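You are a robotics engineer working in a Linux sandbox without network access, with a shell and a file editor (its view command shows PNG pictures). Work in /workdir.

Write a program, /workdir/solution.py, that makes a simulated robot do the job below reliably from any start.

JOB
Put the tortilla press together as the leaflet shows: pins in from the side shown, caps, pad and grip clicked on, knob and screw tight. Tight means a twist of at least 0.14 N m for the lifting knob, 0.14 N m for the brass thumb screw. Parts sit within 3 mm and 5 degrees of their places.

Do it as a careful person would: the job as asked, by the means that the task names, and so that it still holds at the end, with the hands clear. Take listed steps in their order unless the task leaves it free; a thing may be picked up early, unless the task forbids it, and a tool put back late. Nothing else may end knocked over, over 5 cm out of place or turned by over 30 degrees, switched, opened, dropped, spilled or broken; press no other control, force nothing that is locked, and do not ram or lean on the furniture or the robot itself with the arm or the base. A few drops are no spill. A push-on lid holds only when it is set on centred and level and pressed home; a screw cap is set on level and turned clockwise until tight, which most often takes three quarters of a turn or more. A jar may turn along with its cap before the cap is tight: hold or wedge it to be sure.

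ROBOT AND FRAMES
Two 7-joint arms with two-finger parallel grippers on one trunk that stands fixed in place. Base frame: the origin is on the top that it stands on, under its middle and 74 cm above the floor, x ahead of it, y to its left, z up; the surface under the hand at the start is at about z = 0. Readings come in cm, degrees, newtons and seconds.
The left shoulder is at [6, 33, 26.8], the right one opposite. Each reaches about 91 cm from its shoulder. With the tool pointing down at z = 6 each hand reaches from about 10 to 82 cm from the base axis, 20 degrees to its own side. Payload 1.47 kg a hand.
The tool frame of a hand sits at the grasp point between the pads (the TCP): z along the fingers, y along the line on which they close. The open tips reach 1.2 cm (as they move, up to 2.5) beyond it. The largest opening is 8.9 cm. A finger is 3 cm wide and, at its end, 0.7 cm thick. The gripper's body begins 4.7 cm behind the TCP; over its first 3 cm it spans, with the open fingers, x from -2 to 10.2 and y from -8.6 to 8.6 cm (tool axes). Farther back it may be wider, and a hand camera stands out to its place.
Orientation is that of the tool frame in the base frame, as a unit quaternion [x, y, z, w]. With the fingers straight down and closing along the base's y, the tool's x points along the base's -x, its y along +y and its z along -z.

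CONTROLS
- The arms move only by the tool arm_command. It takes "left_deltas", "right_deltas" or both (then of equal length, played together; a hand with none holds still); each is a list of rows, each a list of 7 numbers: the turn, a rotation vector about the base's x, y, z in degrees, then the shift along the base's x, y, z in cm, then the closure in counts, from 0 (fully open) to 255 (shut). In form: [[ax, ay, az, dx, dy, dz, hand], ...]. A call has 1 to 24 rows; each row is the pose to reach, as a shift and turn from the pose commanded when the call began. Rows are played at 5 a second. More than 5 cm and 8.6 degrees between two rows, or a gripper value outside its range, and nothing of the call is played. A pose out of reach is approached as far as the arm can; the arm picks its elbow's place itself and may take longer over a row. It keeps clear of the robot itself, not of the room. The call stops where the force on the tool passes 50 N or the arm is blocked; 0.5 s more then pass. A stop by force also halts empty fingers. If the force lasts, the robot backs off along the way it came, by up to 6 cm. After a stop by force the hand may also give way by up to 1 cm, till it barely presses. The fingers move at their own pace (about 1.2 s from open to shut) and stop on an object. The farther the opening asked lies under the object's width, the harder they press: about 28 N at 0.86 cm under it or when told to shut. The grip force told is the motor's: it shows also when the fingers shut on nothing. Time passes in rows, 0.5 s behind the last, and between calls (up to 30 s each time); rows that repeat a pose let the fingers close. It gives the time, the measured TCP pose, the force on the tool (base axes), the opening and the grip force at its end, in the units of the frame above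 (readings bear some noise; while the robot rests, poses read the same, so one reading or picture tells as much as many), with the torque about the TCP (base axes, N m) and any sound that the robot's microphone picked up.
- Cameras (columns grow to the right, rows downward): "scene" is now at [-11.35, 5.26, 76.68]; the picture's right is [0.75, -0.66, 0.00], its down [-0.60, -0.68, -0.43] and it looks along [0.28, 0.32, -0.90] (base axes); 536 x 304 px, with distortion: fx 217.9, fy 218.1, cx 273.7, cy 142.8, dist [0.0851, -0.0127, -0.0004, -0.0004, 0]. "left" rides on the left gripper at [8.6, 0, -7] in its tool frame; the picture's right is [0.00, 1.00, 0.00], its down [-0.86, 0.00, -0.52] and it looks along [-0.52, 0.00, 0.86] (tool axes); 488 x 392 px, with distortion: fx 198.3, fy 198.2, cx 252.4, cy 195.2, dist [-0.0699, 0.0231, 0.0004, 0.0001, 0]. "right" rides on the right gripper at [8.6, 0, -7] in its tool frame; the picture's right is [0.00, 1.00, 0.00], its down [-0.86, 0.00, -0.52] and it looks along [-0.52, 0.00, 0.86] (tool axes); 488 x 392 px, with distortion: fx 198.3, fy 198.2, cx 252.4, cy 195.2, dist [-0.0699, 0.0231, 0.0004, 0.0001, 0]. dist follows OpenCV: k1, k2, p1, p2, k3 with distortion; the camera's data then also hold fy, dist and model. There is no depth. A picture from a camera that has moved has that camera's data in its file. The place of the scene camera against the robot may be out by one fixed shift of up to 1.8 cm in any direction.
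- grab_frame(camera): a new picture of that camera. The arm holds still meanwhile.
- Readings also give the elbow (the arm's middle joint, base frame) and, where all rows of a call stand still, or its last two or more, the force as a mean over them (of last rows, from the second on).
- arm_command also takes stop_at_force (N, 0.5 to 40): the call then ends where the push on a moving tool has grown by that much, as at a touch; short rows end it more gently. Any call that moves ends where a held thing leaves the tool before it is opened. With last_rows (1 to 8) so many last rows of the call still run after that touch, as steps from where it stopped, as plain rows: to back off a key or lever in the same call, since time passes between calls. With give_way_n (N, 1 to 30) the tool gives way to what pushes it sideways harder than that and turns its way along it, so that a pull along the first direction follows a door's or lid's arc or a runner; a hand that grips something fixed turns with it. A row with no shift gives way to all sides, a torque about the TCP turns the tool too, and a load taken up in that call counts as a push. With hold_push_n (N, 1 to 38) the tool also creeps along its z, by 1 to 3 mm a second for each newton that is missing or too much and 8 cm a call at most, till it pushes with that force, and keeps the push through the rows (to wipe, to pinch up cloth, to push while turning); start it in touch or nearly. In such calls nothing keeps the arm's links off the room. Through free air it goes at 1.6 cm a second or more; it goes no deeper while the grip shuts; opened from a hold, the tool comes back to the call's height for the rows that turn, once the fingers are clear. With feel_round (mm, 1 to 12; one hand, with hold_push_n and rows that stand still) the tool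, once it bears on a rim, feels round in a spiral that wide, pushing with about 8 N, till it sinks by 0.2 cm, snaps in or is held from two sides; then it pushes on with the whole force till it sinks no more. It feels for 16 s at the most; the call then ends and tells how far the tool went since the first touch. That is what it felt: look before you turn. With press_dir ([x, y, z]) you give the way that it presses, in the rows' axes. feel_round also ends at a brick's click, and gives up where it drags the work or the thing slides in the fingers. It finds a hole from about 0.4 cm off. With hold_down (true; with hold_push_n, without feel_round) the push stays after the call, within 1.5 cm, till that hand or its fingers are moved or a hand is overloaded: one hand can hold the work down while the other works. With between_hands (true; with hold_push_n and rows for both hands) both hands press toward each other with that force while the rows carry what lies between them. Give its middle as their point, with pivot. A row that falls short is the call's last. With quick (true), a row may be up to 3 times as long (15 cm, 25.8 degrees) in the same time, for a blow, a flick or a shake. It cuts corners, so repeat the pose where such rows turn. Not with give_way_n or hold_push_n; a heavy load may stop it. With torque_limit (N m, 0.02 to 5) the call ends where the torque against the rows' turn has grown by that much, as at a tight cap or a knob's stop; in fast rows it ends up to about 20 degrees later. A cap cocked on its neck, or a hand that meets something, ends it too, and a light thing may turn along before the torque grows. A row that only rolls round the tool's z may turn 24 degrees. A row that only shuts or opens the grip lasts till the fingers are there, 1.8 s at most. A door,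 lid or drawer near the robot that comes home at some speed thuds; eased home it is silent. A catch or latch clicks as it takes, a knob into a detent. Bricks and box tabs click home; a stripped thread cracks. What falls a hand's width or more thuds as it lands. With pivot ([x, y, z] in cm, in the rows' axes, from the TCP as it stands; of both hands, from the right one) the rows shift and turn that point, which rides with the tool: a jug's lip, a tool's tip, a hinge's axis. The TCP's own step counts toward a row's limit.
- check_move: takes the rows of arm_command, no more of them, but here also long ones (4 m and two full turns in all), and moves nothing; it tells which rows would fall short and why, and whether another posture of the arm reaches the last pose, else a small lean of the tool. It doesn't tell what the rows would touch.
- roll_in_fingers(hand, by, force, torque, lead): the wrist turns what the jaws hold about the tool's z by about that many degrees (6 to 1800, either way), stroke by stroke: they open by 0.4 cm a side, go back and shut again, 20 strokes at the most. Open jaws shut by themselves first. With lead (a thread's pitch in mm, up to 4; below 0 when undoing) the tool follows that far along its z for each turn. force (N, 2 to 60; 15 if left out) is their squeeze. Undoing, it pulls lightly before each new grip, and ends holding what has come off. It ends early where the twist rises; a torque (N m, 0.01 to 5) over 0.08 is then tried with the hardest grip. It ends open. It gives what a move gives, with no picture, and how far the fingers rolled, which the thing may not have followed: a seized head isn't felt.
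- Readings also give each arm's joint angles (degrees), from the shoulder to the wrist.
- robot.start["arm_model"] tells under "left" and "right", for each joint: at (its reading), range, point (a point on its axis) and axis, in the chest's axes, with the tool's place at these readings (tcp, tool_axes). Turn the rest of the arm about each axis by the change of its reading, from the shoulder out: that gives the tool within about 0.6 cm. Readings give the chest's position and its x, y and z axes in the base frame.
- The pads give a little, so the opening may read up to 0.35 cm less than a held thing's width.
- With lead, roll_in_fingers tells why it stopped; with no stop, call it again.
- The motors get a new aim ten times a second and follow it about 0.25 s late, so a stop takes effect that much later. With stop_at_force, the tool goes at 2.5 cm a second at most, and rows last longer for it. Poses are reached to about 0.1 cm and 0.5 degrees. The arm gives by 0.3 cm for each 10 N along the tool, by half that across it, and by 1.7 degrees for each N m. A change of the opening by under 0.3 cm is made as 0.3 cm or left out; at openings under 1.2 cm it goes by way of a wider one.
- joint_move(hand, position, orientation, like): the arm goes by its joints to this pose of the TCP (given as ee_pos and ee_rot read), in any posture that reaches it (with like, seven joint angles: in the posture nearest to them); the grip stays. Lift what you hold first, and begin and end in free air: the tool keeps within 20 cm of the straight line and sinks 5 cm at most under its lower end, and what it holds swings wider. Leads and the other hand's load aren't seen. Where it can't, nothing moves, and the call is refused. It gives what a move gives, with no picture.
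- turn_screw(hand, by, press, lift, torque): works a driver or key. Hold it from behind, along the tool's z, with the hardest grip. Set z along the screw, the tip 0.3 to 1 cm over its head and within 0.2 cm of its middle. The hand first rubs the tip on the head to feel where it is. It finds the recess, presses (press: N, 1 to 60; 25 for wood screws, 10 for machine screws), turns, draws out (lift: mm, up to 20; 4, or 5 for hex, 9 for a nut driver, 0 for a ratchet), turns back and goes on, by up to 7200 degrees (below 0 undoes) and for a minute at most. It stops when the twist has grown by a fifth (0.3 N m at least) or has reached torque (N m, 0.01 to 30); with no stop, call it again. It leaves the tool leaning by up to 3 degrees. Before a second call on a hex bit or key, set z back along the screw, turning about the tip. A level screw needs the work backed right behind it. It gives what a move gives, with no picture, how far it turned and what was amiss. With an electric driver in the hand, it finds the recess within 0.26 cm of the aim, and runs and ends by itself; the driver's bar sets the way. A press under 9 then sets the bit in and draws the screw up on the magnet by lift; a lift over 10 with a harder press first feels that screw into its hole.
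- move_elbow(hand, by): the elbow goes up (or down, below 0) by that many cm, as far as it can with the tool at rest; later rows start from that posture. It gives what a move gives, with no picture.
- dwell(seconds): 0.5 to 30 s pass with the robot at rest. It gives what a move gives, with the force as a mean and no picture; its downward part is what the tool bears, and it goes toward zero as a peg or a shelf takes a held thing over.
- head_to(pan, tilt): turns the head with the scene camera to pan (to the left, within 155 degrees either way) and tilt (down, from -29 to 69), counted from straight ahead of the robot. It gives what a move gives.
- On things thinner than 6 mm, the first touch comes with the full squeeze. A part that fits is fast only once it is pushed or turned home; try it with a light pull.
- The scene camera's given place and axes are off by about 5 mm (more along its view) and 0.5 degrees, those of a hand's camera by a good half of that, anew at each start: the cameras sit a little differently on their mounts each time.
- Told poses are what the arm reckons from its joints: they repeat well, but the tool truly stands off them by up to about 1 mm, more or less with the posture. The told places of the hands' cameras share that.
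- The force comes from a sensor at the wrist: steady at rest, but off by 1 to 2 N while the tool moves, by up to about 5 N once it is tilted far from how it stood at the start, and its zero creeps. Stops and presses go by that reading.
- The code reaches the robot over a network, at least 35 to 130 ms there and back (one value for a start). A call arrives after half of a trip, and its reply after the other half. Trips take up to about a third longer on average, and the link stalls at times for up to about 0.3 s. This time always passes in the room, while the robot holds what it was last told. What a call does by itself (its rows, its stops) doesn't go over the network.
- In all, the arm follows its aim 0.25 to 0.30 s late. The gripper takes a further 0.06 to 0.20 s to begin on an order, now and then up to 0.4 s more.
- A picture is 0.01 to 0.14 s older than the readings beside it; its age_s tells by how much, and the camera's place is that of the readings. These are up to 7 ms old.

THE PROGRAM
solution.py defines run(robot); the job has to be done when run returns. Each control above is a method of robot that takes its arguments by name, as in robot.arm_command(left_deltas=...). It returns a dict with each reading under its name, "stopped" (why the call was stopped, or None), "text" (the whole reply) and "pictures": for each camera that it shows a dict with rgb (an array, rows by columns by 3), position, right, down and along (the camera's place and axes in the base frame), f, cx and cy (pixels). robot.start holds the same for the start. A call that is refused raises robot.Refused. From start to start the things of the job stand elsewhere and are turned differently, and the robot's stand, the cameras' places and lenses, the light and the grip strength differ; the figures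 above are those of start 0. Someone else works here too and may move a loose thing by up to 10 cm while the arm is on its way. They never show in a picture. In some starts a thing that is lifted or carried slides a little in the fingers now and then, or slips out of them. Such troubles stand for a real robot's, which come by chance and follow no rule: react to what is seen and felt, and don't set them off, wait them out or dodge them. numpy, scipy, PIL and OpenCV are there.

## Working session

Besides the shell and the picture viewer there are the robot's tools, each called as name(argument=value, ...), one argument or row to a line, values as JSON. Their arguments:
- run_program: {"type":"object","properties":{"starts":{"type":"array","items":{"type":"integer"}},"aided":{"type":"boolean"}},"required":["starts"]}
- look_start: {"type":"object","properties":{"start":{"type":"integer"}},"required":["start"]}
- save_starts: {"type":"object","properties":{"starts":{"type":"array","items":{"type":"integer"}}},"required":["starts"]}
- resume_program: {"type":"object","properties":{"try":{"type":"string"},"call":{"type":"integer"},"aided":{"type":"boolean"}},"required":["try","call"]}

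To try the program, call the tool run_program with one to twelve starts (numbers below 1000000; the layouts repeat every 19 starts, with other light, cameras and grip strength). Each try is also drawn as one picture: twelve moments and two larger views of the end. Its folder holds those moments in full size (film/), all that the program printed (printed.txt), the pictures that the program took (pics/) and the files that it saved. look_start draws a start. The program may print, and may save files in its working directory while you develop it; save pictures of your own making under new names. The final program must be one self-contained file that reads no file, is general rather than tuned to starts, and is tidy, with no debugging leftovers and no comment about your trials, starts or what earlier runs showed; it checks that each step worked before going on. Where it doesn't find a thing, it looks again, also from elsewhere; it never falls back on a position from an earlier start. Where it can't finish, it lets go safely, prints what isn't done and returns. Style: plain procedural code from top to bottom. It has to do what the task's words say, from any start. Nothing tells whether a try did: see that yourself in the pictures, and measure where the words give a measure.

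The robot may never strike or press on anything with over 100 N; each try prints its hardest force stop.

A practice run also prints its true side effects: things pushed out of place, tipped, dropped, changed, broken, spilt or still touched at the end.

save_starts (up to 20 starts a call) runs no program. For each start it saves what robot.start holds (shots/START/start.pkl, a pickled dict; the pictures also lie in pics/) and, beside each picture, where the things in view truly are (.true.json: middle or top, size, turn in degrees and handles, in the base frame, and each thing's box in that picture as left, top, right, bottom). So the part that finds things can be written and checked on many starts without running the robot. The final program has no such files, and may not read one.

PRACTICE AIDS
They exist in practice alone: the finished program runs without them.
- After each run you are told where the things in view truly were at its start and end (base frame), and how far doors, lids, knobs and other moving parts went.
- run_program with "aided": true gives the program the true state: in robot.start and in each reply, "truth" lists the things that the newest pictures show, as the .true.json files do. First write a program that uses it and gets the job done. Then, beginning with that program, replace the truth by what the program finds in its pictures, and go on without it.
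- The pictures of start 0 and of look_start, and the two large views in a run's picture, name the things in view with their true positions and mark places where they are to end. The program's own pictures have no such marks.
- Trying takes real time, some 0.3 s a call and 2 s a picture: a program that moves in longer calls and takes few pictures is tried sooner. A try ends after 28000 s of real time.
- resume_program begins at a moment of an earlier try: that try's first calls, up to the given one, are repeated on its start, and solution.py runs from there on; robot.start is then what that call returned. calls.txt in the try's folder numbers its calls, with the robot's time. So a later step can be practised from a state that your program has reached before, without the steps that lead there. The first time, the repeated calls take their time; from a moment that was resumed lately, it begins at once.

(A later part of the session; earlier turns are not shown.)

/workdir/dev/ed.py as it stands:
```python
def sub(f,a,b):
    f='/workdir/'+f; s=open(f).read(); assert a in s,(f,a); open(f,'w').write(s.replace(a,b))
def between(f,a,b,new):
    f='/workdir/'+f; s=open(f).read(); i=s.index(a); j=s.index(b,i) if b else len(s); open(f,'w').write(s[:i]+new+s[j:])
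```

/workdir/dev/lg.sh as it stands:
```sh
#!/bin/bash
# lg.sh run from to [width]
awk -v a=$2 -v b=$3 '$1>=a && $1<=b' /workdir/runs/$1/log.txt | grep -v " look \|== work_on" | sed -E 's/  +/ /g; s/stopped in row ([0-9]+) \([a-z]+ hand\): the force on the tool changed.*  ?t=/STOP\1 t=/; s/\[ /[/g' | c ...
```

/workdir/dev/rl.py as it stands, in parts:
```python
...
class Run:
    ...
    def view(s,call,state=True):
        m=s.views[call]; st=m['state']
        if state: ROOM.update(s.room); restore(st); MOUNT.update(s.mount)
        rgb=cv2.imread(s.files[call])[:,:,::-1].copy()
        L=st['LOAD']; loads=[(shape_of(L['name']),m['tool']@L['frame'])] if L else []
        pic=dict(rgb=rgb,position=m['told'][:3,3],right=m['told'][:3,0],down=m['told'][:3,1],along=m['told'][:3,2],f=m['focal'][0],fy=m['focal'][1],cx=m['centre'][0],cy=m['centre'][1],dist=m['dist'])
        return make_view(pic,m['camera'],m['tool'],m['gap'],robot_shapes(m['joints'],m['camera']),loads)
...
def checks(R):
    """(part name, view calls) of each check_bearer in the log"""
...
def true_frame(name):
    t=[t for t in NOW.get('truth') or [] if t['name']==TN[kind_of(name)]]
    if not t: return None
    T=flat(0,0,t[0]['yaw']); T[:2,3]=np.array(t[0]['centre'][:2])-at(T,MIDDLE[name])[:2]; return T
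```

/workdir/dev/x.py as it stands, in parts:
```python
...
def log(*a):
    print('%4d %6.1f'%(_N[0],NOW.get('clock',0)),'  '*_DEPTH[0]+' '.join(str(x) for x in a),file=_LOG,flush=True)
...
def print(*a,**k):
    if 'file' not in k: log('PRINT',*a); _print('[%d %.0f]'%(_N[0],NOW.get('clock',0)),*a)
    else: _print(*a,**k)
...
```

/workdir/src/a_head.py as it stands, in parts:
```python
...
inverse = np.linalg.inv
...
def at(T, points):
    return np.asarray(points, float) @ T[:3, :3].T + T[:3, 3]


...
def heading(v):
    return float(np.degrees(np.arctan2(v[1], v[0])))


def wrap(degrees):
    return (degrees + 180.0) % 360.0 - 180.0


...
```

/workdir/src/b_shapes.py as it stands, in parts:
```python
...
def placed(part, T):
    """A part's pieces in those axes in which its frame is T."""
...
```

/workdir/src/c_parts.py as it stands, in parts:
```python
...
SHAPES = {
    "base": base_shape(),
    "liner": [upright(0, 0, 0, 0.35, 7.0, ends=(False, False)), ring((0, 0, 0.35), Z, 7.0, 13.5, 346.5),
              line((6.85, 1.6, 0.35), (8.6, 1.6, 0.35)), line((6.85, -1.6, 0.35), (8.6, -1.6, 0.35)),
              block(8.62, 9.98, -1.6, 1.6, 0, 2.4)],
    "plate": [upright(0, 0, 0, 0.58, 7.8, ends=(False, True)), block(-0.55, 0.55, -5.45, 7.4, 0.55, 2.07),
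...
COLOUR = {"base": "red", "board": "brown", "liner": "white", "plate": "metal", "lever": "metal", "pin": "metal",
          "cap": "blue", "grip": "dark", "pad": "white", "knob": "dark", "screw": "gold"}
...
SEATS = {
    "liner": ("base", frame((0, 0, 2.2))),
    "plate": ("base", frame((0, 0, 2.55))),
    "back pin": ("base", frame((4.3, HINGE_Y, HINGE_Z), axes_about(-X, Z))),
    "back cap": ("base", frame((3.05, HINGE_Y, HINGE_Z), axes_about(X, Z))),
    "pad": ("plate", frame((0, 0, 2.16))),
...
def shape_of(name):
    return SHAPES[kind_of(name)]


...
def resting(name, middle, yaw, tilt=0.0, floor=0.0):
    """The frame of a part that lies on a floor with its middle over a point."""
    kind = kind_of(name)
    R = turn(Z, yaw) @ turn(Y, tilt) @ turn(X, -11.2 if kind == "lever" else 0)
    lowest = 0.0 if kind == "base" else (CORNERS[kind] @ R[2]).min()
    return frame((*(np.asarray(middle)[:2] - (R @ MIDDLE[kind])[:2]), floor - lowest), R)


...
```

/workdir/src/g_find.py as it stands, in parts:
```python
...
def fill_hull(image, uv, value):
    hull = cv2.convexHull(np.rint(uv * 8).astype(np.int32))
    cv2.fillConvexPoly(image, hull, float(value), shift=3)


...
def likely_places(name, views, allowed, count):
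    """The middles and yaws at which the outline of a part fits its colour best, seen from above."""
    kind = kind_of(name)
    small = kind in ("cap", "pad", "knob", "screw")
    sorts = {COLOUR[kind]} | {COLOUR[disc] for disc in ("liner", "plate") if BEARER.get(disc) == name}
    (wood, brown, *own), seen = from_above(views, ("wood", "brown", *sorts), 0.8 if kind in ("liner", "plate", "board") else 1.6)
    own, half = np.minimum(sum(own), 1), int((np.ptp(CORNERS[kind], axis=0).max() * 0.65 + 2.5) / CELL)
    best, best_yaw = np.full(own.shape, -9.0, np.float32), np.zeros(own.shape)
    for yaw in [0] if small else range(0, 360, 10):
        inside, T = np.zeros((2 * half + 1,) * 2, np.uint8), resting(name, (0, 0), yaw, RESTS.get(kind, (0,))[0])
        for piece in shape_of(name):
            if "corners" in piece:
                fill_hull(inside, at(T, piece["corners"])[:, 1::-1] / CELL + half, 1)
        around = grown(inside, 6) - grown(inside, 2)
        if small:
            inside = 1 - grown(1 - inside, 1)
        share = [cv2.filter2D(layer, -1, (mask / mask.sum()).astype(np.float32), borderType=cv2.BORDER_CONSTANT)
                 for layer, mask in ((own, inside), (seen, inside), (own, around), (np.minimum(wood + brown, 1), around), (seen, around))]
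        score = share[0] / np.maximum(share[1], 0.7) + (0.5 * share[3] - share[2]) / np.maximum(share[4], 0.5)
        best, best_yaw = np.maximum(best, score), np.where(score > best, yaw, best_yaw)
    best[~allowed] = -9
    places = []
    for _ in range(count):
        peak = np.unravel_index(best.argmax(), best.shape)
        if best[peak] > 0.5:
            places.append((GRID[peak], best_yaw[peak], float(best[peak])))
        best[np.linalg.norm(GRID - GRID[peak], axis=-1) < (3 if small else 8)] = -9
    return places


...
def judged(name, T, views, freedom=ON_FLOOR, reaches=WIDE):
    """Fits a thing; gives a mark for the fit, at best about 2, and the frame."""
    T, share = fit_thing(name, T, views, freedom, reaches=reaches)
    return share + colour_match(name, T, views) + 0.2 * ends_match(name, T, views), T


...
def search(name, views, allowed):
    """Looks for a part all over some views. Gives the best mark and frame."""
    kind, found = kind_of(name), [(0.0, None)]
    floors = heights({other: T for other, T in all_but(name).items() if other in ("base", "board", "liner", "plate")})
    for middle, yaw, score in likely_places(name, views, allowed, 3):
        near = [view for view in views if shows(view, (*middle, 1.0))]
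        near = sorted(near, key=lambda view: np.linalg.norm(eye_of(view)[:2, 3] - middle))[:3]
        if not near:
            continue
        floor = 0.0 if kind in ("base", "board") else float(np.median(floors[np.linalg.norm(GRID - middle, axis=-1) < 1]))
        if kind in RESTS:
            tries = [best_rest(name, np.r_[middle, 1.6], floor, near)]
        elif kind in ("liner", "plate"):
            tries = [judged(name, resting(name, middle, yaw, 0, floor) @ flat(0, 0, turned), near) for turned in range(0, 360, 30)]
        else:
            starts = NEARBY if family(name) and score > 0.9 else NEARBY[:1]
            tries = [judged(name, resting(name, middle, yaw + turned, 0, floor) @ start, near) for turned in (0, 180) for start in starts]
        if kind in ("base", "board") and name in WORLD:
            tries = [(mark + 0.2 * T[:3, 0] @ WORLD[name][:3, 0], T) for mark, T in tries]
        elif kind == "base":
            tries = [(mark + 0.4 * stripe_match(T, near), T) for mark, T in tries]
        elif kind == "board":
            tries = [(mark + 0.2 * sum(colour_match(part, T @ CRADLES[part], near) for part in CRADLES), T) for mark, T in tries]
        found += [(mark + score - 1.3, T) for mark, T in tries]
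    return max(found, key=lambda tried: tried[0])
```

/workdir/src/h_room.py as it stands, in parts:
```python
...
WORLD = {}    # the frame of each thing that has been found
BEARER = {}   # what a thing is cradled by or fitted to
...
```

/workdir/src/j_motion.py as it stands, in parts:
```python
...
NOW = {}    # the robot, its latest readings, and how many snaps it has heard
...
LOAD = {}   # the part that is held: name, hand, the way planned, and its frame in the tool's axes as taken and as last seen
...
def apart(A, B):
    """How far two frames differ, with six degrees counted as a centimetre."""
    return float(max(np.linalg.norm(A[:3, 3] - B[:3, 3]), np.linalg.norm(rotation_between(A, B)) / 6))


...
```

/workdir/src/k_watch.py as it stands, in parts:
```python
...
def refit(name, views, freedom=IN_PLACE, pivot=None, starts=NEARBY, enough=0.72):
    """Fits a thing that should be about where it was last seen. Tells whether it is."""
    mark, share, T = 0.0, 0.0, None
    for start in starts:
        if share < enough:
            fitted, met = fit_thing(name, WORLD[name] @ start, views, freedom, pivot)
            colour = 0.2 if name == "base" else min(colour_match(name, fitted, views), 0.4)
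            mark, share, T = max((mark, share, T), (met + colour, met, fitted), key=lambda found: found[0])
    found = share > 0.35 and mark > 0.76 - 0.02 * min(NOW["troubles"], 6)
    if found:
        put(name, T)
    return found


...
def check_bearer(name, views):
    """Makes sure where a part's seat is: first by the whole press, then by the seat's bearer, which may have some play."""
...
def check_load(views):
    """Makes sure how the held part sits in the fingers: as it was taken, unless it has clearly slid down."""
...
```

```bash
cd /workdir && cat > /tmp/edit6.py <<'EOF'
exec(open('/workdir/dev/ed.py').read())
sub('src/g_find.py','''    sorts = {COLOUR[kind]} | {COLOUR[disc] for disc in ("liner", "plate") if BEARER.get(disc) == name}
''','''    discs = [disc for disc in ("liner", "plate") if BEARER.get(disc) == name]
    sorts = {COLOUR[member] for member in [kind] + discs}
    pieces = shape_of(name) + [piece for disc in discs for piece in placed(SHAPES[disc], SEATS[disc][1])]
''')
sub('src/g_find.py','''        for piece in shape_of(name):
            if "corners" in piece:
                fill_hull(inside''','''        for piece in pieces:
            if "corners" in piece:
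                fill_hull(inside''')
sub('src/g_find.py','''            tries = [judged(name, resting(name, middle, yaw + turned, 0, floor) @ start, near) for turned in (0, 180) for start in starts]
''','''            yaws = [yaw, yaw + 180] + ([heading(WORLD[name][:3, 0])] if name in WORLD else [])
            tries = [judged(name, resting(name, middle, turned, 0, floor) @ start, near) for turned in yaws for start in starts]
''')
sub('src/k_watch.py','colour = 0.2 if name == "base"','colour = 0.35 if name == "base"')
EOF
python3 /tmp/edit6.py
cat > dev/t_bear3.py <<'EOF'
exec(open('/workdir/dev/rl.py').read())
rows=[]
for r in sys.argv[2:]:
    R=Run(r)
    for name,cs,ok in checks(R):
        views=[R.view(c) for c in cs]; ls=0
        if LOAD:
            NOW['troubles']=9
            try: check_load(views[:2] if name in ('plate','lever') else views[:1])
            except Trouble: ls=1
        NOW['troubles']=0
        Tt=true_frame('base')
        if Tt is None or apart(Tt,WORLD['base'])>1: continue
        t=time.process_time()
        try: check_bearer(name,views); ok=True
        except Trouble: ok=False
        b=SEATS[name][0]; Tb=true_frame(b)
        if Tb is None: continue
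        e=at(inverse(Tb)@WORLD[b],SEATS[name][1][:3,3])-SEATS[name][1][:3,3]
        rows.append((r,name,cs,ok,e[:2],wrap(heading(WORLD[b][:3,0])-heading(Tb[:3,0])),bool(LOAD),time.process_time()-t))
    pickle.dump(rows,open(sys.argv[1],'wb'))
EOF
export OMP_NUM_THREADS=1; (python3 dev/t_bear3.py /tmp/b1.pkl 038_start49 038_start23 038_start20 038_start31 038_start36 038_start38 > /tmp/b1.txt 2>&1 &  python3 dev/t_bear3.py /tmp/b2.pkl 038_start29 038_start21 038_start17 038_start43 038_start44 036_start29 > /tmp/b2.txt 2>&1 &) ; dev/lg.sh 038_start17 140 262 170 | grep -v "roomier\|make_room\|refit\|travelled" | cut -c1-150
```

```text
 140 253.7 load share 0.62 n5 moved [-0.03 0. 0. ] turned [-0. -0. 0.] ERR [-0.03 -0.05 -0.07] tilt 90/90 TAKEN ERR [-0.03 -0.01 -0.07] tilt 90/90 s0 
 141 257.1 push left 0.07 lim 6 at [39.35 42.69 5.71]
 143 262.3 push left 0.06 lim 6 at [39.51 44.29 5.69]
 145 265.2 let go
 148 270.3 out_of_seat back cap -0.03
 148 270.3 out_of_seat back pin -0.01
 150 275.5 push left 0.08 lim 6 at [39.58 48.95 5.42]
 151 275.5 . arm_c l [39.73, 49.21, 5.07] F [-3.6 2.9 9.1] gap 8.96 t=277.6
 152 277.6 . arm_c l [39.78, 49.43, 4.9] F [-6.4 5.6 17.2] gap 8.99 t=279.7
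 153 279.7 . arm_c l [39.84, 49.58, 4.78] F [-10.1 5. 26.8] gap 8.99 t=281.8
 154 281.8 . arm_c l [39.86, 49.6, 4.78] F [-9.5 6. 26.8] gap 8.96 t=288.7
 155 288.7 . arm_c l [39.83, 49.3, 5.62] F [1.5 5.3 1.6] gap 7.59 t=290.8
 157 293.9 PRINT back cap: the back cap has not clicked
 160 299.0 out_of_seat back pin 0.23
 163 303.9 push left 0.07 lim 6 at [40.4 55.37 5.23]
 164 305.4 closed on back pin gap 1.61 at [40.42 55.36 5.22] x-93.9 z[-0.17 0.01 -0.98]
 165 305.4 . arm_c l [40.42, 54.97, 5.21] F [0.2 4.4 -0.2] gap 1.61 t=306.9
 165 306.9 push left 0.15 lim 6 at [40.42 54.97 5.21]
 167 309.7 let go
 173 323.0 out_of_seat back cap 0.22
 173 323.0 out_of_seat back pin -0.21
 175 327.3 push left 0.04 lim 6 at [39.71 48.95 5.39]
 176 327.3 . arm_c l [39.89, 49.17, 5.08] F [-2.5 2.4 7.6] gap 8.96 t=329.4
 177 329.4 . arm_c l [39.94, 49.43, 4.87] F [-7.4 5.8 19.6] gap 8.99 t=331.4
 178 331.4 . arm_c l [40.0, 49.48, 4.76] F [-10.5 3.4 29.3] gap 8.99 t=333.5
 179 333.5 . arm_c l [40.0, 49.51, 4.75] F [-10.1 4.4 28.7] gap 8.99 t=340.4
 180 340.4 . arm_c l [39.99, 49.26, 5.61] F [2. 6.6 2.3] gap 7.63 t=342.5
 182 345.9 PRINT back cap: the back cap has not clicked
 187 357.7 out_of_seat back pin 0.19
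 189 361.6 push left 0.02 lim 6 at [40.21 55.33 5.69]
 190 363.1 closed on back pin gap 1.57 at [40.2 55.33 5.69] x-93.5 z[-0. -0. -1.]
 191 364.6 push left 0.10 lim 6 at [40.18 54.93 5.68]
 193 367.4 let go
 196 372.9 out_of_seat back cap 0.16
 196 372.9 out_of_seat back pin -0.19
 198 377.7 push left 0.06 lim 6 at [39.93 48.88 5.36]
 199 377.7 . arm_c l [40.19, 49.07, 5.06] F [-1.2 2.4 8.6] gap 8.96 t=379.8
 200 379.8 . arm_c l [40.53, 49.33, 4.76] F [0.8 5. 16.6] gap 8.99 t=381.9
 201 381.9 . arm_c l [40.58, 49.41, 4.7] F [-2.4 4.7 25.2] gap 8.99 t=383.9
 202 383.9 . arm_c l [40.63, 49.33, 4.89] F [-3.1 2.5 25.3] gap 8.68 t=390.8
 203 390.8 . arm_c l [40.65, 49.23, 5.49] F [8.5 5.1 2.8] gap 7.63 t=392.9
 205 396.1 PRINT back cap: the back cap has not clicked
 208 401.6 out_of_seat back pin 0.22
 210 405.6 push left 0.06 lim 6 at [40.49 55.27 5.14]
 211 407.1 closed on back pin gap 1.50 at [40.49 55.26 5.14] x-94.1 z[-0.17 0.01 -0.98]
 212 408.6 push left 0.06 lim 6 at [40.43 54.86 5.16]
 214 411.4 let go
 220 424.5 out_of_seat back cap -0.08
 220 424.5 out_of_seat back pin -0.19
 222 428.7 push left 0.07 lim 6 at [40.04 48.85 5.37]
 223 428.7 . arm_c l [40.34, 49.1, 5.03] F [0.5 2.3 7.5] gap 8.96 t=430.8
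 224 430.8 . arm_c l [40.52, 49.32, 4.79] F [-1.1 5.7 16.9] gap 8.99 t=432.9
 225 432.9 . arm_c l [40.91, 49.41, 4.59] F [-0.4 5.1 27.6] gap 8.99 t=435.0
 226 435.0 . arm_c l [40.94, 49.43, 4.63] F [0.2 6.5 26.1] gap 8.96 t=441.8
 227 441.8 . arm_c l [40.88, 49.14, 5.47] F [9.6 3.8 2.7] gap 7.59 t=443.9
 229 447.1 PRINT back cap: the back cap has not clicked
 234 459.2 out_of_seat back pin 0.22
 236 463.0 push left 0.06 lim 6 at [40.4 55.24 5.17]
 237 464.4 closed on back pin gap 1.57 at [40.41 55.24 5.16] x-94.1 z[-0.17 0.01 -0.98]
 238 464.4 . arm_c l [40.38, 54.83, 5.17] F [0.1 4.2 -0.4] gap 1.5 t=465.9
 238 465.9 push left 0.15 lim 6 at [40.38 54.83 5.17]
 240 468.7 let go
 244 474.8 out_of_seat back cap 0.29
 244 474.8 out_of_seat back pin -0.18
 247 480.1 push left 0.02 lim 6 at [39.35 48.88 5.35]
 248 480.1 . arm_c l [39.52, 49.11, 5.06] F [-1.9 2.7 8.2] gap 8.96 t=482.2
 249 482.2 . arm_c l [39.61, 49.35, 4.85] F [-5.3 5.5 18.7] gap 8.99 t=484.3
 250 484.3 . arm_c l [39.65, 49.43, 4.8] F [-9.4 2.9 29.6] gap 8.99 t=486.4
 251 486.4 . arm_c l [39.67, 49.47, 4.79] F [-10.3 2.6 29.9] gap 8.99 t=493.3
 252 493.3 . arm_c l [39.45, 49.19, 5.62] F [-0.9 4.9 3.6] gap 7.63 ['heard: snap'] t=495.3
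 254 498.3 way_to_shove base None
 260 508.6 . joint l [14.85, 25.09, 18.03] F [-0.4 0.6 -0.1] gap 8.4 t=510.1
 262 512.9 search pad mark 2.03 [14.74 29.45 -0.01] x11.7 z[0. 0. 1.] ERR [-0.06 -0.05 -0.01] tilt 0/0 cpu 2.0
 262 512.9 fetch pad
 262 512.9 way_to_seat None
 262 512.9 way_by_table left cost 13.5 start-tool [15.34 29.23 3.05] x-20.0 z[-0.47 0.17 -0.87] goal-tool [5.5 61.64 3.06] x90.0 z[-0. -0.5 -0.87] cpu
```

```bash
cd /workdir && cat > dev/t_caps.py <<'EOF'
import glob,re,sys
for r in sorted(sum([glob.glob('/workdir/runs/%s_*'%a) for a in sys.argv[1:]],[])):
    L=open(r+'/log.txt').read().split('\n'); name=None
    for i,l in enumerate(L):
        if '== work_on' in l: name=l.split('work_on ')[1]
        if name and 'cap' in name and 'push left' in l and 'gap 8.9' in L[i+1] and ' . arm' in L[i+1]:
            s='';j=i+1
            while ' . arm' in L[j]:
                F=[float(x) for x in re.search(r'F \[([^\]]*)\]',L[j]).group(1).split()]; g=float(re.search(r'gap ([\d.]+)',L[j]).group(1))
                if j>i+2: s+=' | N%4.1f S%4.1f g%.2f%s'%(F[2],(F[0]**2+F[1]**2)**.5,g,'*' if 'snap' in L[j] else ' ')
                j+=1
            print(r[-11:].replace('start',''),name[0],L[i+1].split()[4],s,'' if '*' in s else 'FAIL')
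EOF
python3 dev/t_caps.py 032 036 038
```

```text
/032_1 b r  | N29.3 S12.2 g8.99  | N27.0 S 9.8 g8.96  | N 2.1 S 3.6 g7.65* 
/032_1 f r  | N29.1 S 9.5 g8.99  | N27.0 S 6.9 g8.93  | N 4.1 S 3.0 g7.65* 
032_10 b l  | N28.0 S13.0 g8.99  | N26.0 S 8.4 g7.80* | N 1.0 S10.4 g7.60  
032_10 f r  | N29.8 S 7.0 g8.96  | N28.3 S 4.9 g8.93  | N 0.9 S 5.8 g7.60* 
032_12 b l  | N28.3 S10.7 g8.99  | N25.8 S 3.8 g7.89* | N 3.7 S13.2 g7.60  
032_12 f l  | N27.4 S12.1 g8.99  | N26.9 S 9.4 g8.00* | N 2.3 S 6.6 g7.63  
032_13 b l  | N27.2 S11.5 g9.04  | N27.6 S 9.1 g7.76* | N 1.7 S 7.3 g7.60  
032_15 b l  | N28.0 S12.5 g8.99  | N26.4 S10.1 g7.97* | N 1.4 S 7.2 g7.63  
032_15 f l  | N28.4 S10.8 g8.99  | N25.6 S 4.6 g7.90* | N 4.0 S13.1 g7.63  
032_16 b l  | N28.1 S12.1 g9.04  | N27.0 S 9.0 g7.72* | N 1.9 S 7.6 g7.60  
032_16 f r  | N27.6 S 7.2 g8.99  | N23.4 S 2.6 g8.84* | N 2.2 S 5.6 g7.60  
032_17 b l  | N27.1 S 5.6 g8.99  | N27.0 S 5.7 g8.96  | N 3.2 S 5.6 g7.63* 
032_18 b l  | N28.6 S13.1 g9.04  | N26.8 S 9.0 g7.80* | N 0.6 S 7.7 g7.64  
032_18 f r  | N28.1 S10.5 g9.00  | N28.3 S10.3 g8.84* | N 2.3 S 3.9 g7.64  
/032_2 b l  | N29.1 S 4.5 g9.04  | N29.1 S 1.4 g8.00  | N 3.6 S13.2 g7.64* 
/032_2 f l  | N27.9 S 7.4 g9.01  | N28.7 S 6.8 g8.40  | N 2.8 S 8.4 g7.64* 
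036_13 b l  | N28.2 S13.3 g9.04  | N27.9 S10.6 g7.80* | N 2.9 S 8.0 g7.60  
036_14 b l  | N27.6 S10.0 g9.00  | N26.0 S 9.0 g8.04* | N 2.3 S 7.2 g7.60  
036_14 f l  | N28.3 S 0.6 g9.00  | N28.2 S 8.6 g8.28* | N 3.1 S10.8 g7.60  
036_17 b l  | N27.6 S10.7 g8.99  | N26.2 S10.1 g8.96  | N 2.2 S 5.4 g7.63  FAIL
036_17 b l  | N30.2 S 8.5 g8.99  | N29.3 S 7.4 g8.99  | N 3.5 S 5.4 g7.66* 
036_19 b l  | N27.7 S 6.9 g8.96  | N27.9 S 5.0 g7.92* | N 3.2 S 8.3 g7.60  
036_19 f l  | N27.6 S 6.4 g9.04  | N26.8 S 2.8 g7.96* | N 0.2 S12.3 g7.64  
036_21 b l  | N27.9 S 5.8 g9.00  | N28.2 S 3.3 g8.01* | N 2.3 S13.4 g7.64  
036_21 f l  | N30.3 S 7.9 g9.00  | N29.2 S 5.8 g8.01* | N 2.3 S 9.1 g7.64  
036_24 b l  | N27.6 S 5.1 g9.00  | N28.3 S10.6 g8.08* | N 1.3 S 3.9 g7.60  
036_24 f l  | N28.4 S 9.5 g9.00  | N25.5 S 9.5 g8.04* | N 3.2 S 4.0 g7.60  
036_25 b l  | N27.8 S11.0 g9.04  | N28.3 S10.0 g8.12  | N 1.8 S 8.2 g7.59  FAIL
036_25 b l  | N23.7 S 9.9 g9.04  | N23.8 S 7.6 g7.79  | N 2.7 S 7.9 g7.66* 
036_26 b l  | N30.1 S11.8 g8.97  | N27.6 S12.0 g7.91  | N 1.8 S 7.9 g7.64* 
036_26 f l  | N27.5 S12.3 g9.04  | N26.7 S 8.4 g7.75* | N 3.2 S 6.5 g7.64  
036_29 b l  | N28.4 S13.9 g9.04  | N27.8 S 9.9 g7.99  | N 4.8 S 7.7 g7.63* 
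/036_3 b l  | N28.8 S 8.2 g9.01  | N27.5 S 4.9 g7.99* | N 2.2 S 9.4 g7.65  
/036_3 f l  | N26.1 S10.0 g9.04  | N27.2 S10.1 g7.99  | N 2.3 S16.1 g7.65* 
036_30 f r  | N28.0 S 7.7 g9.00  | N27.5 S 6.9 g8.93  | N 3.3 S 3.6 g7.63* 
038_17 b l  | N26.8 S11.3 g8.99  | N26.8 S11.2 g8.96  | N 1.6 S 5.5 g7.59  FAIL
038_17 b l  | N29.3 S11.0 g8.99  | N28.7 S11.0 g8.99  | N 2.3 S 6.9 g7.63  FAIL
038_17 b l  | N25.2 S 5.3 g8.99  | N25.3 S 4.0 g8.68  | N 2.8 S 9.9 g7.63  FAIL
038_17 b l  | N27.6 S 5.1 g8.99  | N26.1 S 6.5 g8.96  | N 2.7 S10.3 g7.59  FAIL
038_17 b l  | N29.6 S 9.8 g8.99  | N29.9 S10.6 g8.99  | N 3.6 S 5.0 g7.63* 
038_17 f l  | N31.5 S 1.9 g8.99  | N28.4 S 2.3 g8.96  | N 0.7 S11.0 g7.63* 
038_20 b l  | N29.4 S12.8 g9.04  | N27.2 S 8.3 g7.76* | N 1.8 S 7.1 g7.60  
038_20 f r  | N27.3 S 6.3 g9.00  | N27.8 S 5.8 g8.92  | N 1.3 S 5.6 g7.60* 
038_21 b l  | N28.1 S 5.7 g9.00  | N27.6 S 5.4 g7.96* | N 1.3 S14.4 g7.59  
038_21 f l  | N28.0 S 8.4 g8.97  | N26.6 S 7.5 g7.93* | N 2.4 S 7.9 g7.64  
038_23 b l  | N27.3 S10.0 g8.99  | N27.8 S 6.4 g7.92* | N 2.5 S13.3 g7.60  
038_23 f l  | N30.5 S12.4 g8.99  | N28.5 S11.3 g8.13* | N 2.2 S 4.8 g7.60  
038_29 b l  | N28.4 S12.2 g9.04  | N27.9 S 9.9 g7.92  | N 1.4 S 9.6 g7.60  FAIL
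038_29 b l  | N32.6 S15.0 g9.04  | N27.9 S 9.4 g7.81  | N 1.8 S 9.2 g7.63* 
038_29 f r  | N27.6 S11.9 g9.00  | N27.7 S10.6 g8.96  | N 1.5 S 4.5 g7.63* 
038_31 b l  | N27.0 S 5.4 g9.02  | N27.7 S 4.3 g7.94* | N-0.1 S14.4 g7.62  
038_31 f l  | N27.9 S10.8 g8.99  | N27.3 S 8.2 g7.87* | N 2.5 S 5.7 g7.62  
038_33 b l  | N27.1 S10.0 g8.99  | N27.4 S 8.8 g7.99* | N 2.3 S 4.9 g7.64  
038_33 f l  | N25.9 S 4.2 g8.96  | N29.4 S11.5 g7.97* | N 0.9 S10.5 g7.59  
038_36 b l  | N31.3 S11.7 g8.99  | N28.6 S 9.6 g8.96  | N 1.3 S 5.0 g7.63* 
038_36 f l  | N28.7 S 1.0 g8.99  | N25.7 S 1.8 g8.96  | N 1.5 S10.3 g7.60* 
038_38 b l  | N27.6 S11.9 g9.05  | N27.7 S 9.7 g7.95* | N 2.0 S 5.0 g7.60  
038_38 f l  | N27.9 S 8.6 g9.05  | N26.7 S 3.5 g7.92* | N 4.5 S12.0 g7.60  
038_43 b l  | N27.4 S 5.5 g9.00  | N26.8 S 8.8 g8.07* 
038_43 f l  | N27.8 S 9.1 g9.00  | N26.3 S 9.3 g8.01* | N 0.5 S 4.8 g7.59  
038_44 b l  | N27.4 S12.3 g9.03  | N27.1 S 9.6 g7.89* | N 1.8 S 6.5 g7.59  
038_49 b r  | N26.2 S 5.6 g8.96  | N26.0 S 4.7 g8.87* | N 2.0 S 4.5 g7.63  
038_49 f r  | N28.0 S 7.6 g8.99  | N25.4 S 5.0 g8.96* 
```

```bash
cd /workdir && ls src dev && wc -l src/* && cat dev/mk.sh && cat src/a_head.py src/b_shapes.py src/c_parts.py
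```

```text
dev:
cam.py
dimfit.py
e1.py
e10.py
e11.py
e12.py
e13.py
e14.py
e15.py
e16.py
e2.py
e20.py
e21.py
e22.py
e3.py
e4.py
e40.py
e41.py
e42.py
e5.py
e50.py
e6.py
e7.py
e8.py
e9.py
ed.py
emb.py
f1.py
f2.py
f3.py
f4.py
f5.py
f6.py
f7.py
g1.py
g2.py
g3.py
g4.py
g5.py
g6.py
g7.py
g8.py
g9.py
kin.py
lay.py
lg.sh
lib0.py
logs.py
mk.sh
mont.py
mounts21.pkl
ov.py
p1.py
p2.py
p3.py
rl.py
t_17.py
t_art.py
t_bear3.py
t_bearer.py
t_bearer2.py
t_caps.py
t_chk.py
t_flip.py
t_flip2.py
t_hinge.py
t_hole.py
t_load.py
t_load2.py
t_pin.py
t_plan.py
t_plan2.py
t_search.py
t_seat.py
view.py
x.py

src:
a_head.py
b_shapes.py
c_parts.py
d_fit.py
e_fit.py
f_arms.py
g_find.py
h_room.py
i_plan.py
j_motion.py
k_watch.py
l_steps.py
m_secure.py
n_run.py
   69 src/a_head.py
  100 src/b_shapes.py
  153 src/c_parts.py
   63 src/d_fit.py
  101 src/e_fit.py
   68 src/f_arms.py
  220 src/g_find.py
  118 src/h_room.py
  264 src/i_plan.py
  199 src/j_motion.py
  199 src/k_watch.py
  190 src/l_steps.py
  166 src/m_secure.py
   60 src/n_run.py
 1970 total
#!/bin/bash
# mk.sh [experiment.py] : library + logger + experiment -> solution.py
cd /workdir; cat $(ls src/[a-y]_*.py) dev/x.py $1 > solution.py; python3 -c "import ast;ast.parse(open('solution.py').read())"; date
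"""Assembles the tortilla press in the order of its leaflet. Lengths are in cm, angles in degrees."""
import itertools

import cv2
import numpy as np
from scipy.spatial.transform import Rotation

X, Y, Z = np.eye(3)
inverse = np.linalg.inv


# ---------------------------------------------------------------- geometry

def unit(v):
    v = np.asarray(v, float)
    return v / (np.linalg.norm(v, axis=-1, keepdims=True) + 1e-12)


def turn(axis, degrees):
    return Rotation.from_rotvec(unit(axis) * np.radians(degrees)).as_matrix()


def frame(position=(0, 0, 0), axes=np.eye(3)):
    T = np.eye(4)
    T[:3, :3], T[:3, 3] = axes, position
    return T


def flat(x, y, yaw, z=0.0):
    return frame((x, y, z), turn(Z, yaw))


def shifted(T, vector):
    return frame(vector) @ T


def at(T, points):
    return np.asarray(points, float) @ T[:3, :3].T + T[:3, 3]


def nudge(step):
    """The frame of a small shift (cm) and turn (radians)."""
    return frame(step[:3], Rotation.from_rotvec(step[3:]).as_matrix())


def heading(v):
    return float(np.degrees(np.arctan2(v[1], v[0])))


def wrap(degrees):
    return (degrees + 180.0) % 360.0 - 180.0


def angle(a, b):
    return float(np.degrees(np.arccos(np.clip(unit(a) @ unit(b), -1, 1))))


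def rotation_between(A, B):
    return np.degrees(Rotation.from_matrix(B[:3, :3] @ A[:3, :3].T).as_rotvec())


def axes_about(z, x=None):
    """Axes with the given z, and x as near to the given one as it can be."""
    z = unit(z)
    x = np.eye(3)[np.argmin(abs(z))] if x is None else np.asarray(x, float)
    x = unit(x - z * (x @ z))
    return np.column_stack([x, np.cross(z, x), z])


# ---------------------------------------------------------------- shapes
# A part is a list of convex pieces. Each has sharp edges (points with their directions), planes that
# bound it, for hiding what lies behind, and, if it is round, the data for its outline.

SPACING = 0.2


def line(a, b):
    a, b = np.array(a, float), np.array(b, float)
    n = max(2, int(np.linalg.norm(b - a) / SPACING + 0.37))
    return {"points": a + np.outer((np.arange(n) + 0.5) / n, b - a), "along": np.tile(unit(b - a), (n, 1))}


def ring(centre, normal, radius, first=0.0, last=360.0):
    u, v, _ = axes_about(normal).T
    n = int(np.clip(np.radians(last - first) * radius / SPACING + 0.37, 14, 150))
    t = np.radians(first + (last - first) * (np.arange(n) + 0.5) / n)[:, None]
    return {"points": np.array(centre, float) + radius * (np.cos(t) * u + np.sin(t) * v),
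            "along": np.cos(t) * v - np.sin(t) * u}


def joined(edges, **more):
    return {"points": np.vstack([np.zeros((0, 3))] + [e["points"] for e in edges]),
            "along": np.vstack([np.zeros((0, 3))] + [e["along"] for e in edges]), **more}


def prism(section, x0, x1, edges=True):
    """A convex anticlockwise section in y and z, drawn out along x."""
    lines, planes = [], [[1, 0, 0, x1], [-1, 0, 0, -x0]]
    for a, b in zip(section, section[1:] + section[:1]):
        normal = unit([0, b[1] - a[1], a[0] - b[0]])
        planes.append([*normal, normal[1:] @ a])
        lines += [line((x0, *a), (x1, *a)), line((x0, *a), (x0, *b)), line((x1, *a), (x1, *b))]
    corners = np.array([(x, *corner) for corner in section for x in (x0, x1)], float)
    return joined(lines if edges else [], planes=np.array(planes, float), corners=corners)


def block(x0, x1, y0, y1, z0, z1, edges=True):
    return prism([(y0, z0), (y1, z0), (y1, z1), (y0, z1)], min(x0, x1), max(x0, x1), edges)


def rod(a, b, ra, rb=None, ends=(True, True)):
    a, b, rb = np.array(a, float), np.array(b, float), ra if rb is None else rb
    u, v, w = axes_about(b - a).T
    sides = 32 if ra > 3 else 16
    t = np.linspace(0, 2 * np.pi, sides, endpoint=False)[:, None]
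    out = np.cos(t) * u + np.sin(t) * v
    normals = unit(out + w * (ra - rb) / np.linalg.norm(b - a))
    planes = np.c_[normals, np.sum(normals * (a + out * ra * np.cos(np.pi / sides)), axis=1)]
    planes = np.vstack([planes, [*w, w @ b], [*-w, -w @ a]])
    rims = [ring(c, w, r) for c, r, wanted in zip((a, b), (ra, rb), ends) if wanted]
    return joined(rims, planes=planes, corners=np.vstack([a + ra * out, b + rb * out]), round=(a, b, ra, rb))


def upright(x, y, z0, z1, r0, r1=None, ends=(True, True)):
    return rod((x, y, z0), (x, y, z1), r0, r1, ends)


def placed(part, T):
    """A part's pieces in those axes in which its frame is T."""
    pieces = []
    for piece in part:
        pieces.append({"points": at(T, piece["points"]), "along": piece["along"] @ T[:3, :3].T})
        if "planes" in piece:
            normals = piece["planes"][:, :3] @ T[:3, :3].T
            pieces[-1].update(planes=np.c_[normals, piece["planes"][:, 3] + normals @ T[:3, 3]], corners=at(T, piece["corners"]))
        if "round" in piece:
            pieces[-1]["round"] = (*at(T, piece["round"][:2]), *piece["round"][2:])
    return pieces


def edges_from(part, eye):
    """The sharp edges of a part, and the outlines of its round pieces as seen from the eye."""
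    edges = list(part)
    for piece in part:
        if "round" in piece:
            a, b, ra, rb = piece["round"]
            u, v, w = axes_about(b - a, eye - a).T
            lean = (ra - rb) / np.linalg.norm(b - a)
            c = np.clip((ra - lean * (eye - a) @ w) / max((eye - a) @ u, 1e-6), -1, 1)
            for side in (-1, 1):
                out = c * u + side * np.sqrt(1 - c * c) * v
                edges.append(line(a + ra * out, b + rb * out))
    edges = joined(edges)
    return edges["points"], edges["along"]


def hidden_by(part, eye, points):
    hidden = np.zeros(len(points), bool)
    for piece in part:
        if "planes" in piece:
            normals, limits = piece["planes"][:, :3], piece["planes"][:, 3] - 0.025
            rate = (eye - points) @ normals.T
            cut = (limits - points @ normals.T) / np.where(abs(rate) < 1e-9, 1e-9, rate)
            enter = np.where(rate <= -1e-9, cut, 0).max(axis=1)
            leave = np.where(rate > -1e-9, cut, 1).min(axis=1)
            hidden |= np.maximum(enter, 0) < leave
    return hidden


# ---------------------------------------------------------------- the parts
# The press has its origin under the middle of the base; y points to the plate's hinge, x to the liner's tab.
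# Round parts have their origin at the end that goes on first, and z pointing away from it.

HINGE_Y, HINGE_Z, LUG_X = 9.6, 3.6, 2.9
BOARD_TOP = 0.8
OPEN_GAP = 8.9


def base_shape():
    part = [upright(0, 0, 0.5, 2.15, 7.8, ends=(True, False)), ring((0, 0, 2.56), Z, 7.8, 14, 346),
            ring((0, 0, 2.56), Z, 7.13, 14, 346)]
    for end in (-1, 1):
        top, half = (3.33, LUG_X) if end > 0 else (3.44, 2.73)
        part += [block(-LUG_X, LUG_X, *sorted((end * 7.0, end * 11.4)), 0.5, 2.4, edges=False),
                 block(-LUG_X, LUG_X, *sorted((end * 10.85, end * 11.4)), 2.3, 3.33, edges=False),
                 line((-half, end * 11.4, top), (half, end * 11.4, top)),
                 line((-half, end * 10.85, top), (half, end * 10.85, top)),
                 line((-LUG_X, end * 11.4, 0.5), (LUG_X, end * 11.4, 0.5))]
        for side in (-1, 1):
            inner, outer, y = side * 1.89, side * 2.89, end * HINGE_Y
            part += [line((side * half, end * 11.4, top), (side * half, end * 10.85, top)),
                     line((outer, end * 11.4, 0.5), (outer, end * 11.4, 3.33)),
                     line((outer, end * 7.3, 0.5), (outer, end * 11.4, 0.5)),
                     line((outer, end * 7.3, 2.4), (outer, end * 8.4, 2.4)),
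                     line((outer, end * 8.4, 2.4), (inner, end * 8.4, 2.4)),
                     rod((inner, y, HINGE_Z), (outer, y, HINGE_Z), 1.18, ends=(False, False)),
                     block(inner, outer, y - 1.18, y + 1.18, 2.3, HINGE_Z, edges=False)]
            for x in (inner, outer):
                part += [ring((x, y, HINGE_Z), X, 1.18, 0, 180), ring((x, y, HINGE_Z), X, 0.44),
                         line((x, end * 8.42, 2.4), (x, end * 8.42, HINGE_Z))]
    return part


def board_shape():
    part = [block(-10.5, 10.5, -14, 14, 0, BOARD_TOP), block(-8.4, -6.7, 6.2, 7.2, BOARD_TOP, 5.2, edges=False),
            upright(6.4, 10.8, BOARD_TOP, 2.05, 0.9, ends=(False, True))]
    part += [block(x - 0.3, x + 0.3, y - 0.7, y + 0.7, BOARD_TOP, 2.1, edges=False) for x in (-0.55, 3.8) for y in (-11.42, -6.42)]
    part += [block(8.5, 8.95, y - 0.1, y + 0.1, BOARD_TOP, 1.8, edges=False) for y in (-12.42, -10.42, -7.42, -5.42)]
    return part + [block(x - 0.1, x + 0.1, y - 0.3, y + 0.3, BOARD_TOP, 1.8, edges=False) for x in (-2.15, 0.45) for y in (3.1, 8.4)]


def barrel(y, z):
    return [rod((-1.8, y, z), (1.8, y, z), 1.19), ring((-1.8, y, z), X, 0.43), ring((1.8, y, z), X, 0.43)]


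def bore(z, radius):
    return ring((0, 0, z), Z, radius)


SHAPES = {
    "base": base_shape(),
    "liner": [upright(0, 0, 0, 0.35, 7.0, ends=(False, False)), ring((0, 0, 0.35), Z, 7.0, 13.5, 346.5),
              line((6.85, 1.6, 0.35), (8.6, 1.6, 0.35)), line((6.85, -1.6, 0.35), (8.6, -1.6, 0.35)),
              block(8.62, 9.98, -1.6, 1.6, 0, 2.4)],
    "plate": [upright(0, 0, 0, 0.58, 7.8, ends=(False, True)), block(-0.55, 0.55, -5.45, 7.4, 0.55, 2.07),
              upright(0, 0, 0.58, 2.16, 1.2), upright(0, 0, 2.16, 3.05, 0.37),
              upright(-5, -2.2, 0.58, 1.12, 0.79), upright(-5, -2.2, 1.12, 2.26, 0.24),
              upright(5, -2.2, 0.58, 1.85, 0.9), ring((5, -2.2, 1.85), Z, 0.3),
              block(-1.8, 1.8, 7.0, 9.2, 0.2, 1.28)] + barrel(HINGE_Y, 1.1),
    "lever": [prism([(2.37, 2.62), (12.5, 2.62), (12.5, 3.87), (1.13, 3.87)], -0.68, 0.68),
              prism([(-0.45, 0.8), (1.03, 0.8), (2.37, 2.62), (1.13, 3.87)], -0.68, 0.68),
              rod((0, 12.5, 3.25), (0, 19.36, 3.25), 0.59, ends=(False, False)),
              rod((0, 19.36, 3.25), (0, 19.65, 3.25), 0.59, 0.4, ends=(False, True))] + barrel(0, 0),
    "pin": [upright(0, 0, 0, 0.35, 0.14, 0.28, ends=(True, False)), upright(0, 0, 0.35, 7.3, 0.28, ends=(False, False)),
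            upright(0, 0, 7.3, 9.1, 0.78)],
    "cap": [upright(0, 0, 0, 1.78, 0.79), bore(0, 0.36)],
    "grip": [upright(0, 0, 0, 7.5, 1.09), upright(0, 0, 7.5, 7.8, 1.09, 0.82, ends=(False, True)), bore(0, 0.73)],
    "pad": [upright(0, 0, 0, 1.27, 1.2), upright(0, 0, 1.27, 1.4, 1.2, 1.05, ends=(False, False)), bore(0, 0.45)],
    "knob": [upright(0, 0, 0, 1.6, 0.78), upright(0, 0, 1.6, 2.6, 1.39),
             upright(0, 0, 2.6, 2.9, 1.39, 1.1, ends=(False, True)), bore(0, 0.3)],
    "screw": [upright(0, 0, 0, 1.0, 0.27), upright(0, 0, 1.0, 1.5, 0.6), upright(0, 0, 1.5, 2.62, 1.25)],
    "board": board_shape(),
}
PLAIN = {**SHAPES, "pin": [upright(0, 0, 7.3, 9.1, 0.62)]}   # what shows its own colour: the rest of a pin mirrors the table
CORNERS = {kind: np.vstack([piece["corners"] for piece in part if "corners" in piece]) for kind, part in SHAPES.items()}
MIDDLE = {kind: (points.min(axis=0) + points.max(axis=0)) / 2 for kind, points in CORNERS.items()}
COLOUR = {"base": "red", "board": "brown", "liner": "white", "plate": "metal", "lever": "metal", "pin": "metal",
          "cap": "blue", "grip": "dark", "pad": "white", "knob": "dark", "screw": "gold"}
BULK = {**MIDDLE, "knob": 2.0 * Z, "screw": 1.95 * Z}   # the middle of what shows most
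FACE = {"cap": 0.6, "pad": 0.8}   # the radius at which an end face shows round the hole
END_FOR_END = frame(Z * 7.8, turn(X, 180))   # the black grip looks much the same either way round
# The tilts of the axis at which a round part can lie at rest, and some at which it may lean on something.
RESTS = {"pin": (85.5,), "cap": (90, 0, 180), "grip": (90,), "pad": (0, 180, 90), "knob": (0, 180, 90, 69),
         "screw": (0, 180, 90, 57)}
LEANS = {"pin": (68, 103), "grip": (68, 112)}

# Each part's place in the press: the part that bears it, and its frame there.
SEATS = {
    "liner": ("base", frame((0, 0, 2.2))),
    "plate": ("base", frame((0, 0, 2.55))),
    "back pin": ("base", frame((4.3, HINGE_Y, HINGE_Z), axes_about(-X, Z))),
    "back cap": ("base", frame((3.05, HINGE_Y, HINGE_Z), axes_about(X, Z))),
    "pad": ("plate", frame((0, 0, 2.16))),
    "knob": ("plate", frame((-5, -2.2, 1.12))),
    "screw": ("plate", frame((5, -2.2, 0.85))),
    "lever": ("base", frame((0, -HINGE_Y, HINGE_Z))),
    "front pin": ("base", frame((4.3, -HINGE_Y, HINGE_Z), axes_about(-X, Z))),
    "front cap": ("base", frame((3.05, -HINGE_Y, HINGE_Z), axes_about(X, Z))),
    "grip": ("lever", frame((0, 12.45, 3.25), axes_about(Y, Z))),
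}
# The cradles of the parts board.
CRADLES = {
    "lever": frame((-7.55, -10.5, 2.0)),
    "grip": frame((-0.85, 1.8, 1.9), axes_about(Y, Z)),
    "back pin": frame((6.35, -6.42, 2.1), axes_about(-X, Z)),
    "front pin": frame((6.35, -11.42, 2.1), axes_about(-X, Z)),
    "back cap": frame((7.95, -6.42, 1.6), axes_about(X, Z)),
    "front cap": frame((7.95, -11.42, 1.6), axes_about(X, Z)),
}


def kind_of(name):
    return name.split()[-1]


def shape_of(name):
    return SHAPES[kind_of(name)]


def middle_of(name, T):
    return at(T, MIDDLE[kind_of(name)])


def resting(name, middle, yaw, tilt=0.0, floor=0.0):
    """The frame of a part that lies on a floor with its middle over a point."""
    kind = kind_of(name)
    R = turn(Z, yaw) @ turn(Y, tilt) @ turn(X, -11.2 if kind == "lever" else 0)
    lowest = 0.0 if kind == "base" else (CORNERS[kind] @ R[2]).min()
    return frame((*(np.asarray(middle)[:2] - (R @ MIDDLE[kind])[:2]), floor - lowest), R)


def rest_of(name, T):
    return min(RESTS.get(kind_of(name), (0,)), key=lambda tilt: abs(tilt - angle(T[:3, 2], Z)))


def tip_reach(opening):
    """How far the finger tips reach beyond the tool's origin."""
    return np.sqrt(5.5 ** 2 - (3.55 - (OPEN_GAP - opening) / 2) ** 2) - 3.0


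def finger_shapes(opening):
    """The pads, with their edges, and the rest of the gripper as far as it hides things."""
    tip, part = tip_reach(opening), []
    for side in (-1, 1):
        y = side * opening / 2
        part += [block(-1.5, 1.5, *sorted((y, y + side * 0.72)), tip - 3.7, tip),
                 block(-1.2, 1.2, *sorted((y + side * 0.3, y + side * 1.4)), tip - 5.0, tip - 1.6, edges=False),
                 block(-1.8, 1.8, *sorted((y + side * 0.1, y + side * 2.2)), -5.0, tip - 3.4, edges=False),
                 block(-1.8, 1.8, *sorted((y + side * 0.5, y + side * 5.0)), -7.0, -2.9, edges=False)]
    return part + [block(-2.3, 2.3, -5.5, 5.5, -8, -4.5, edges=False)]
```

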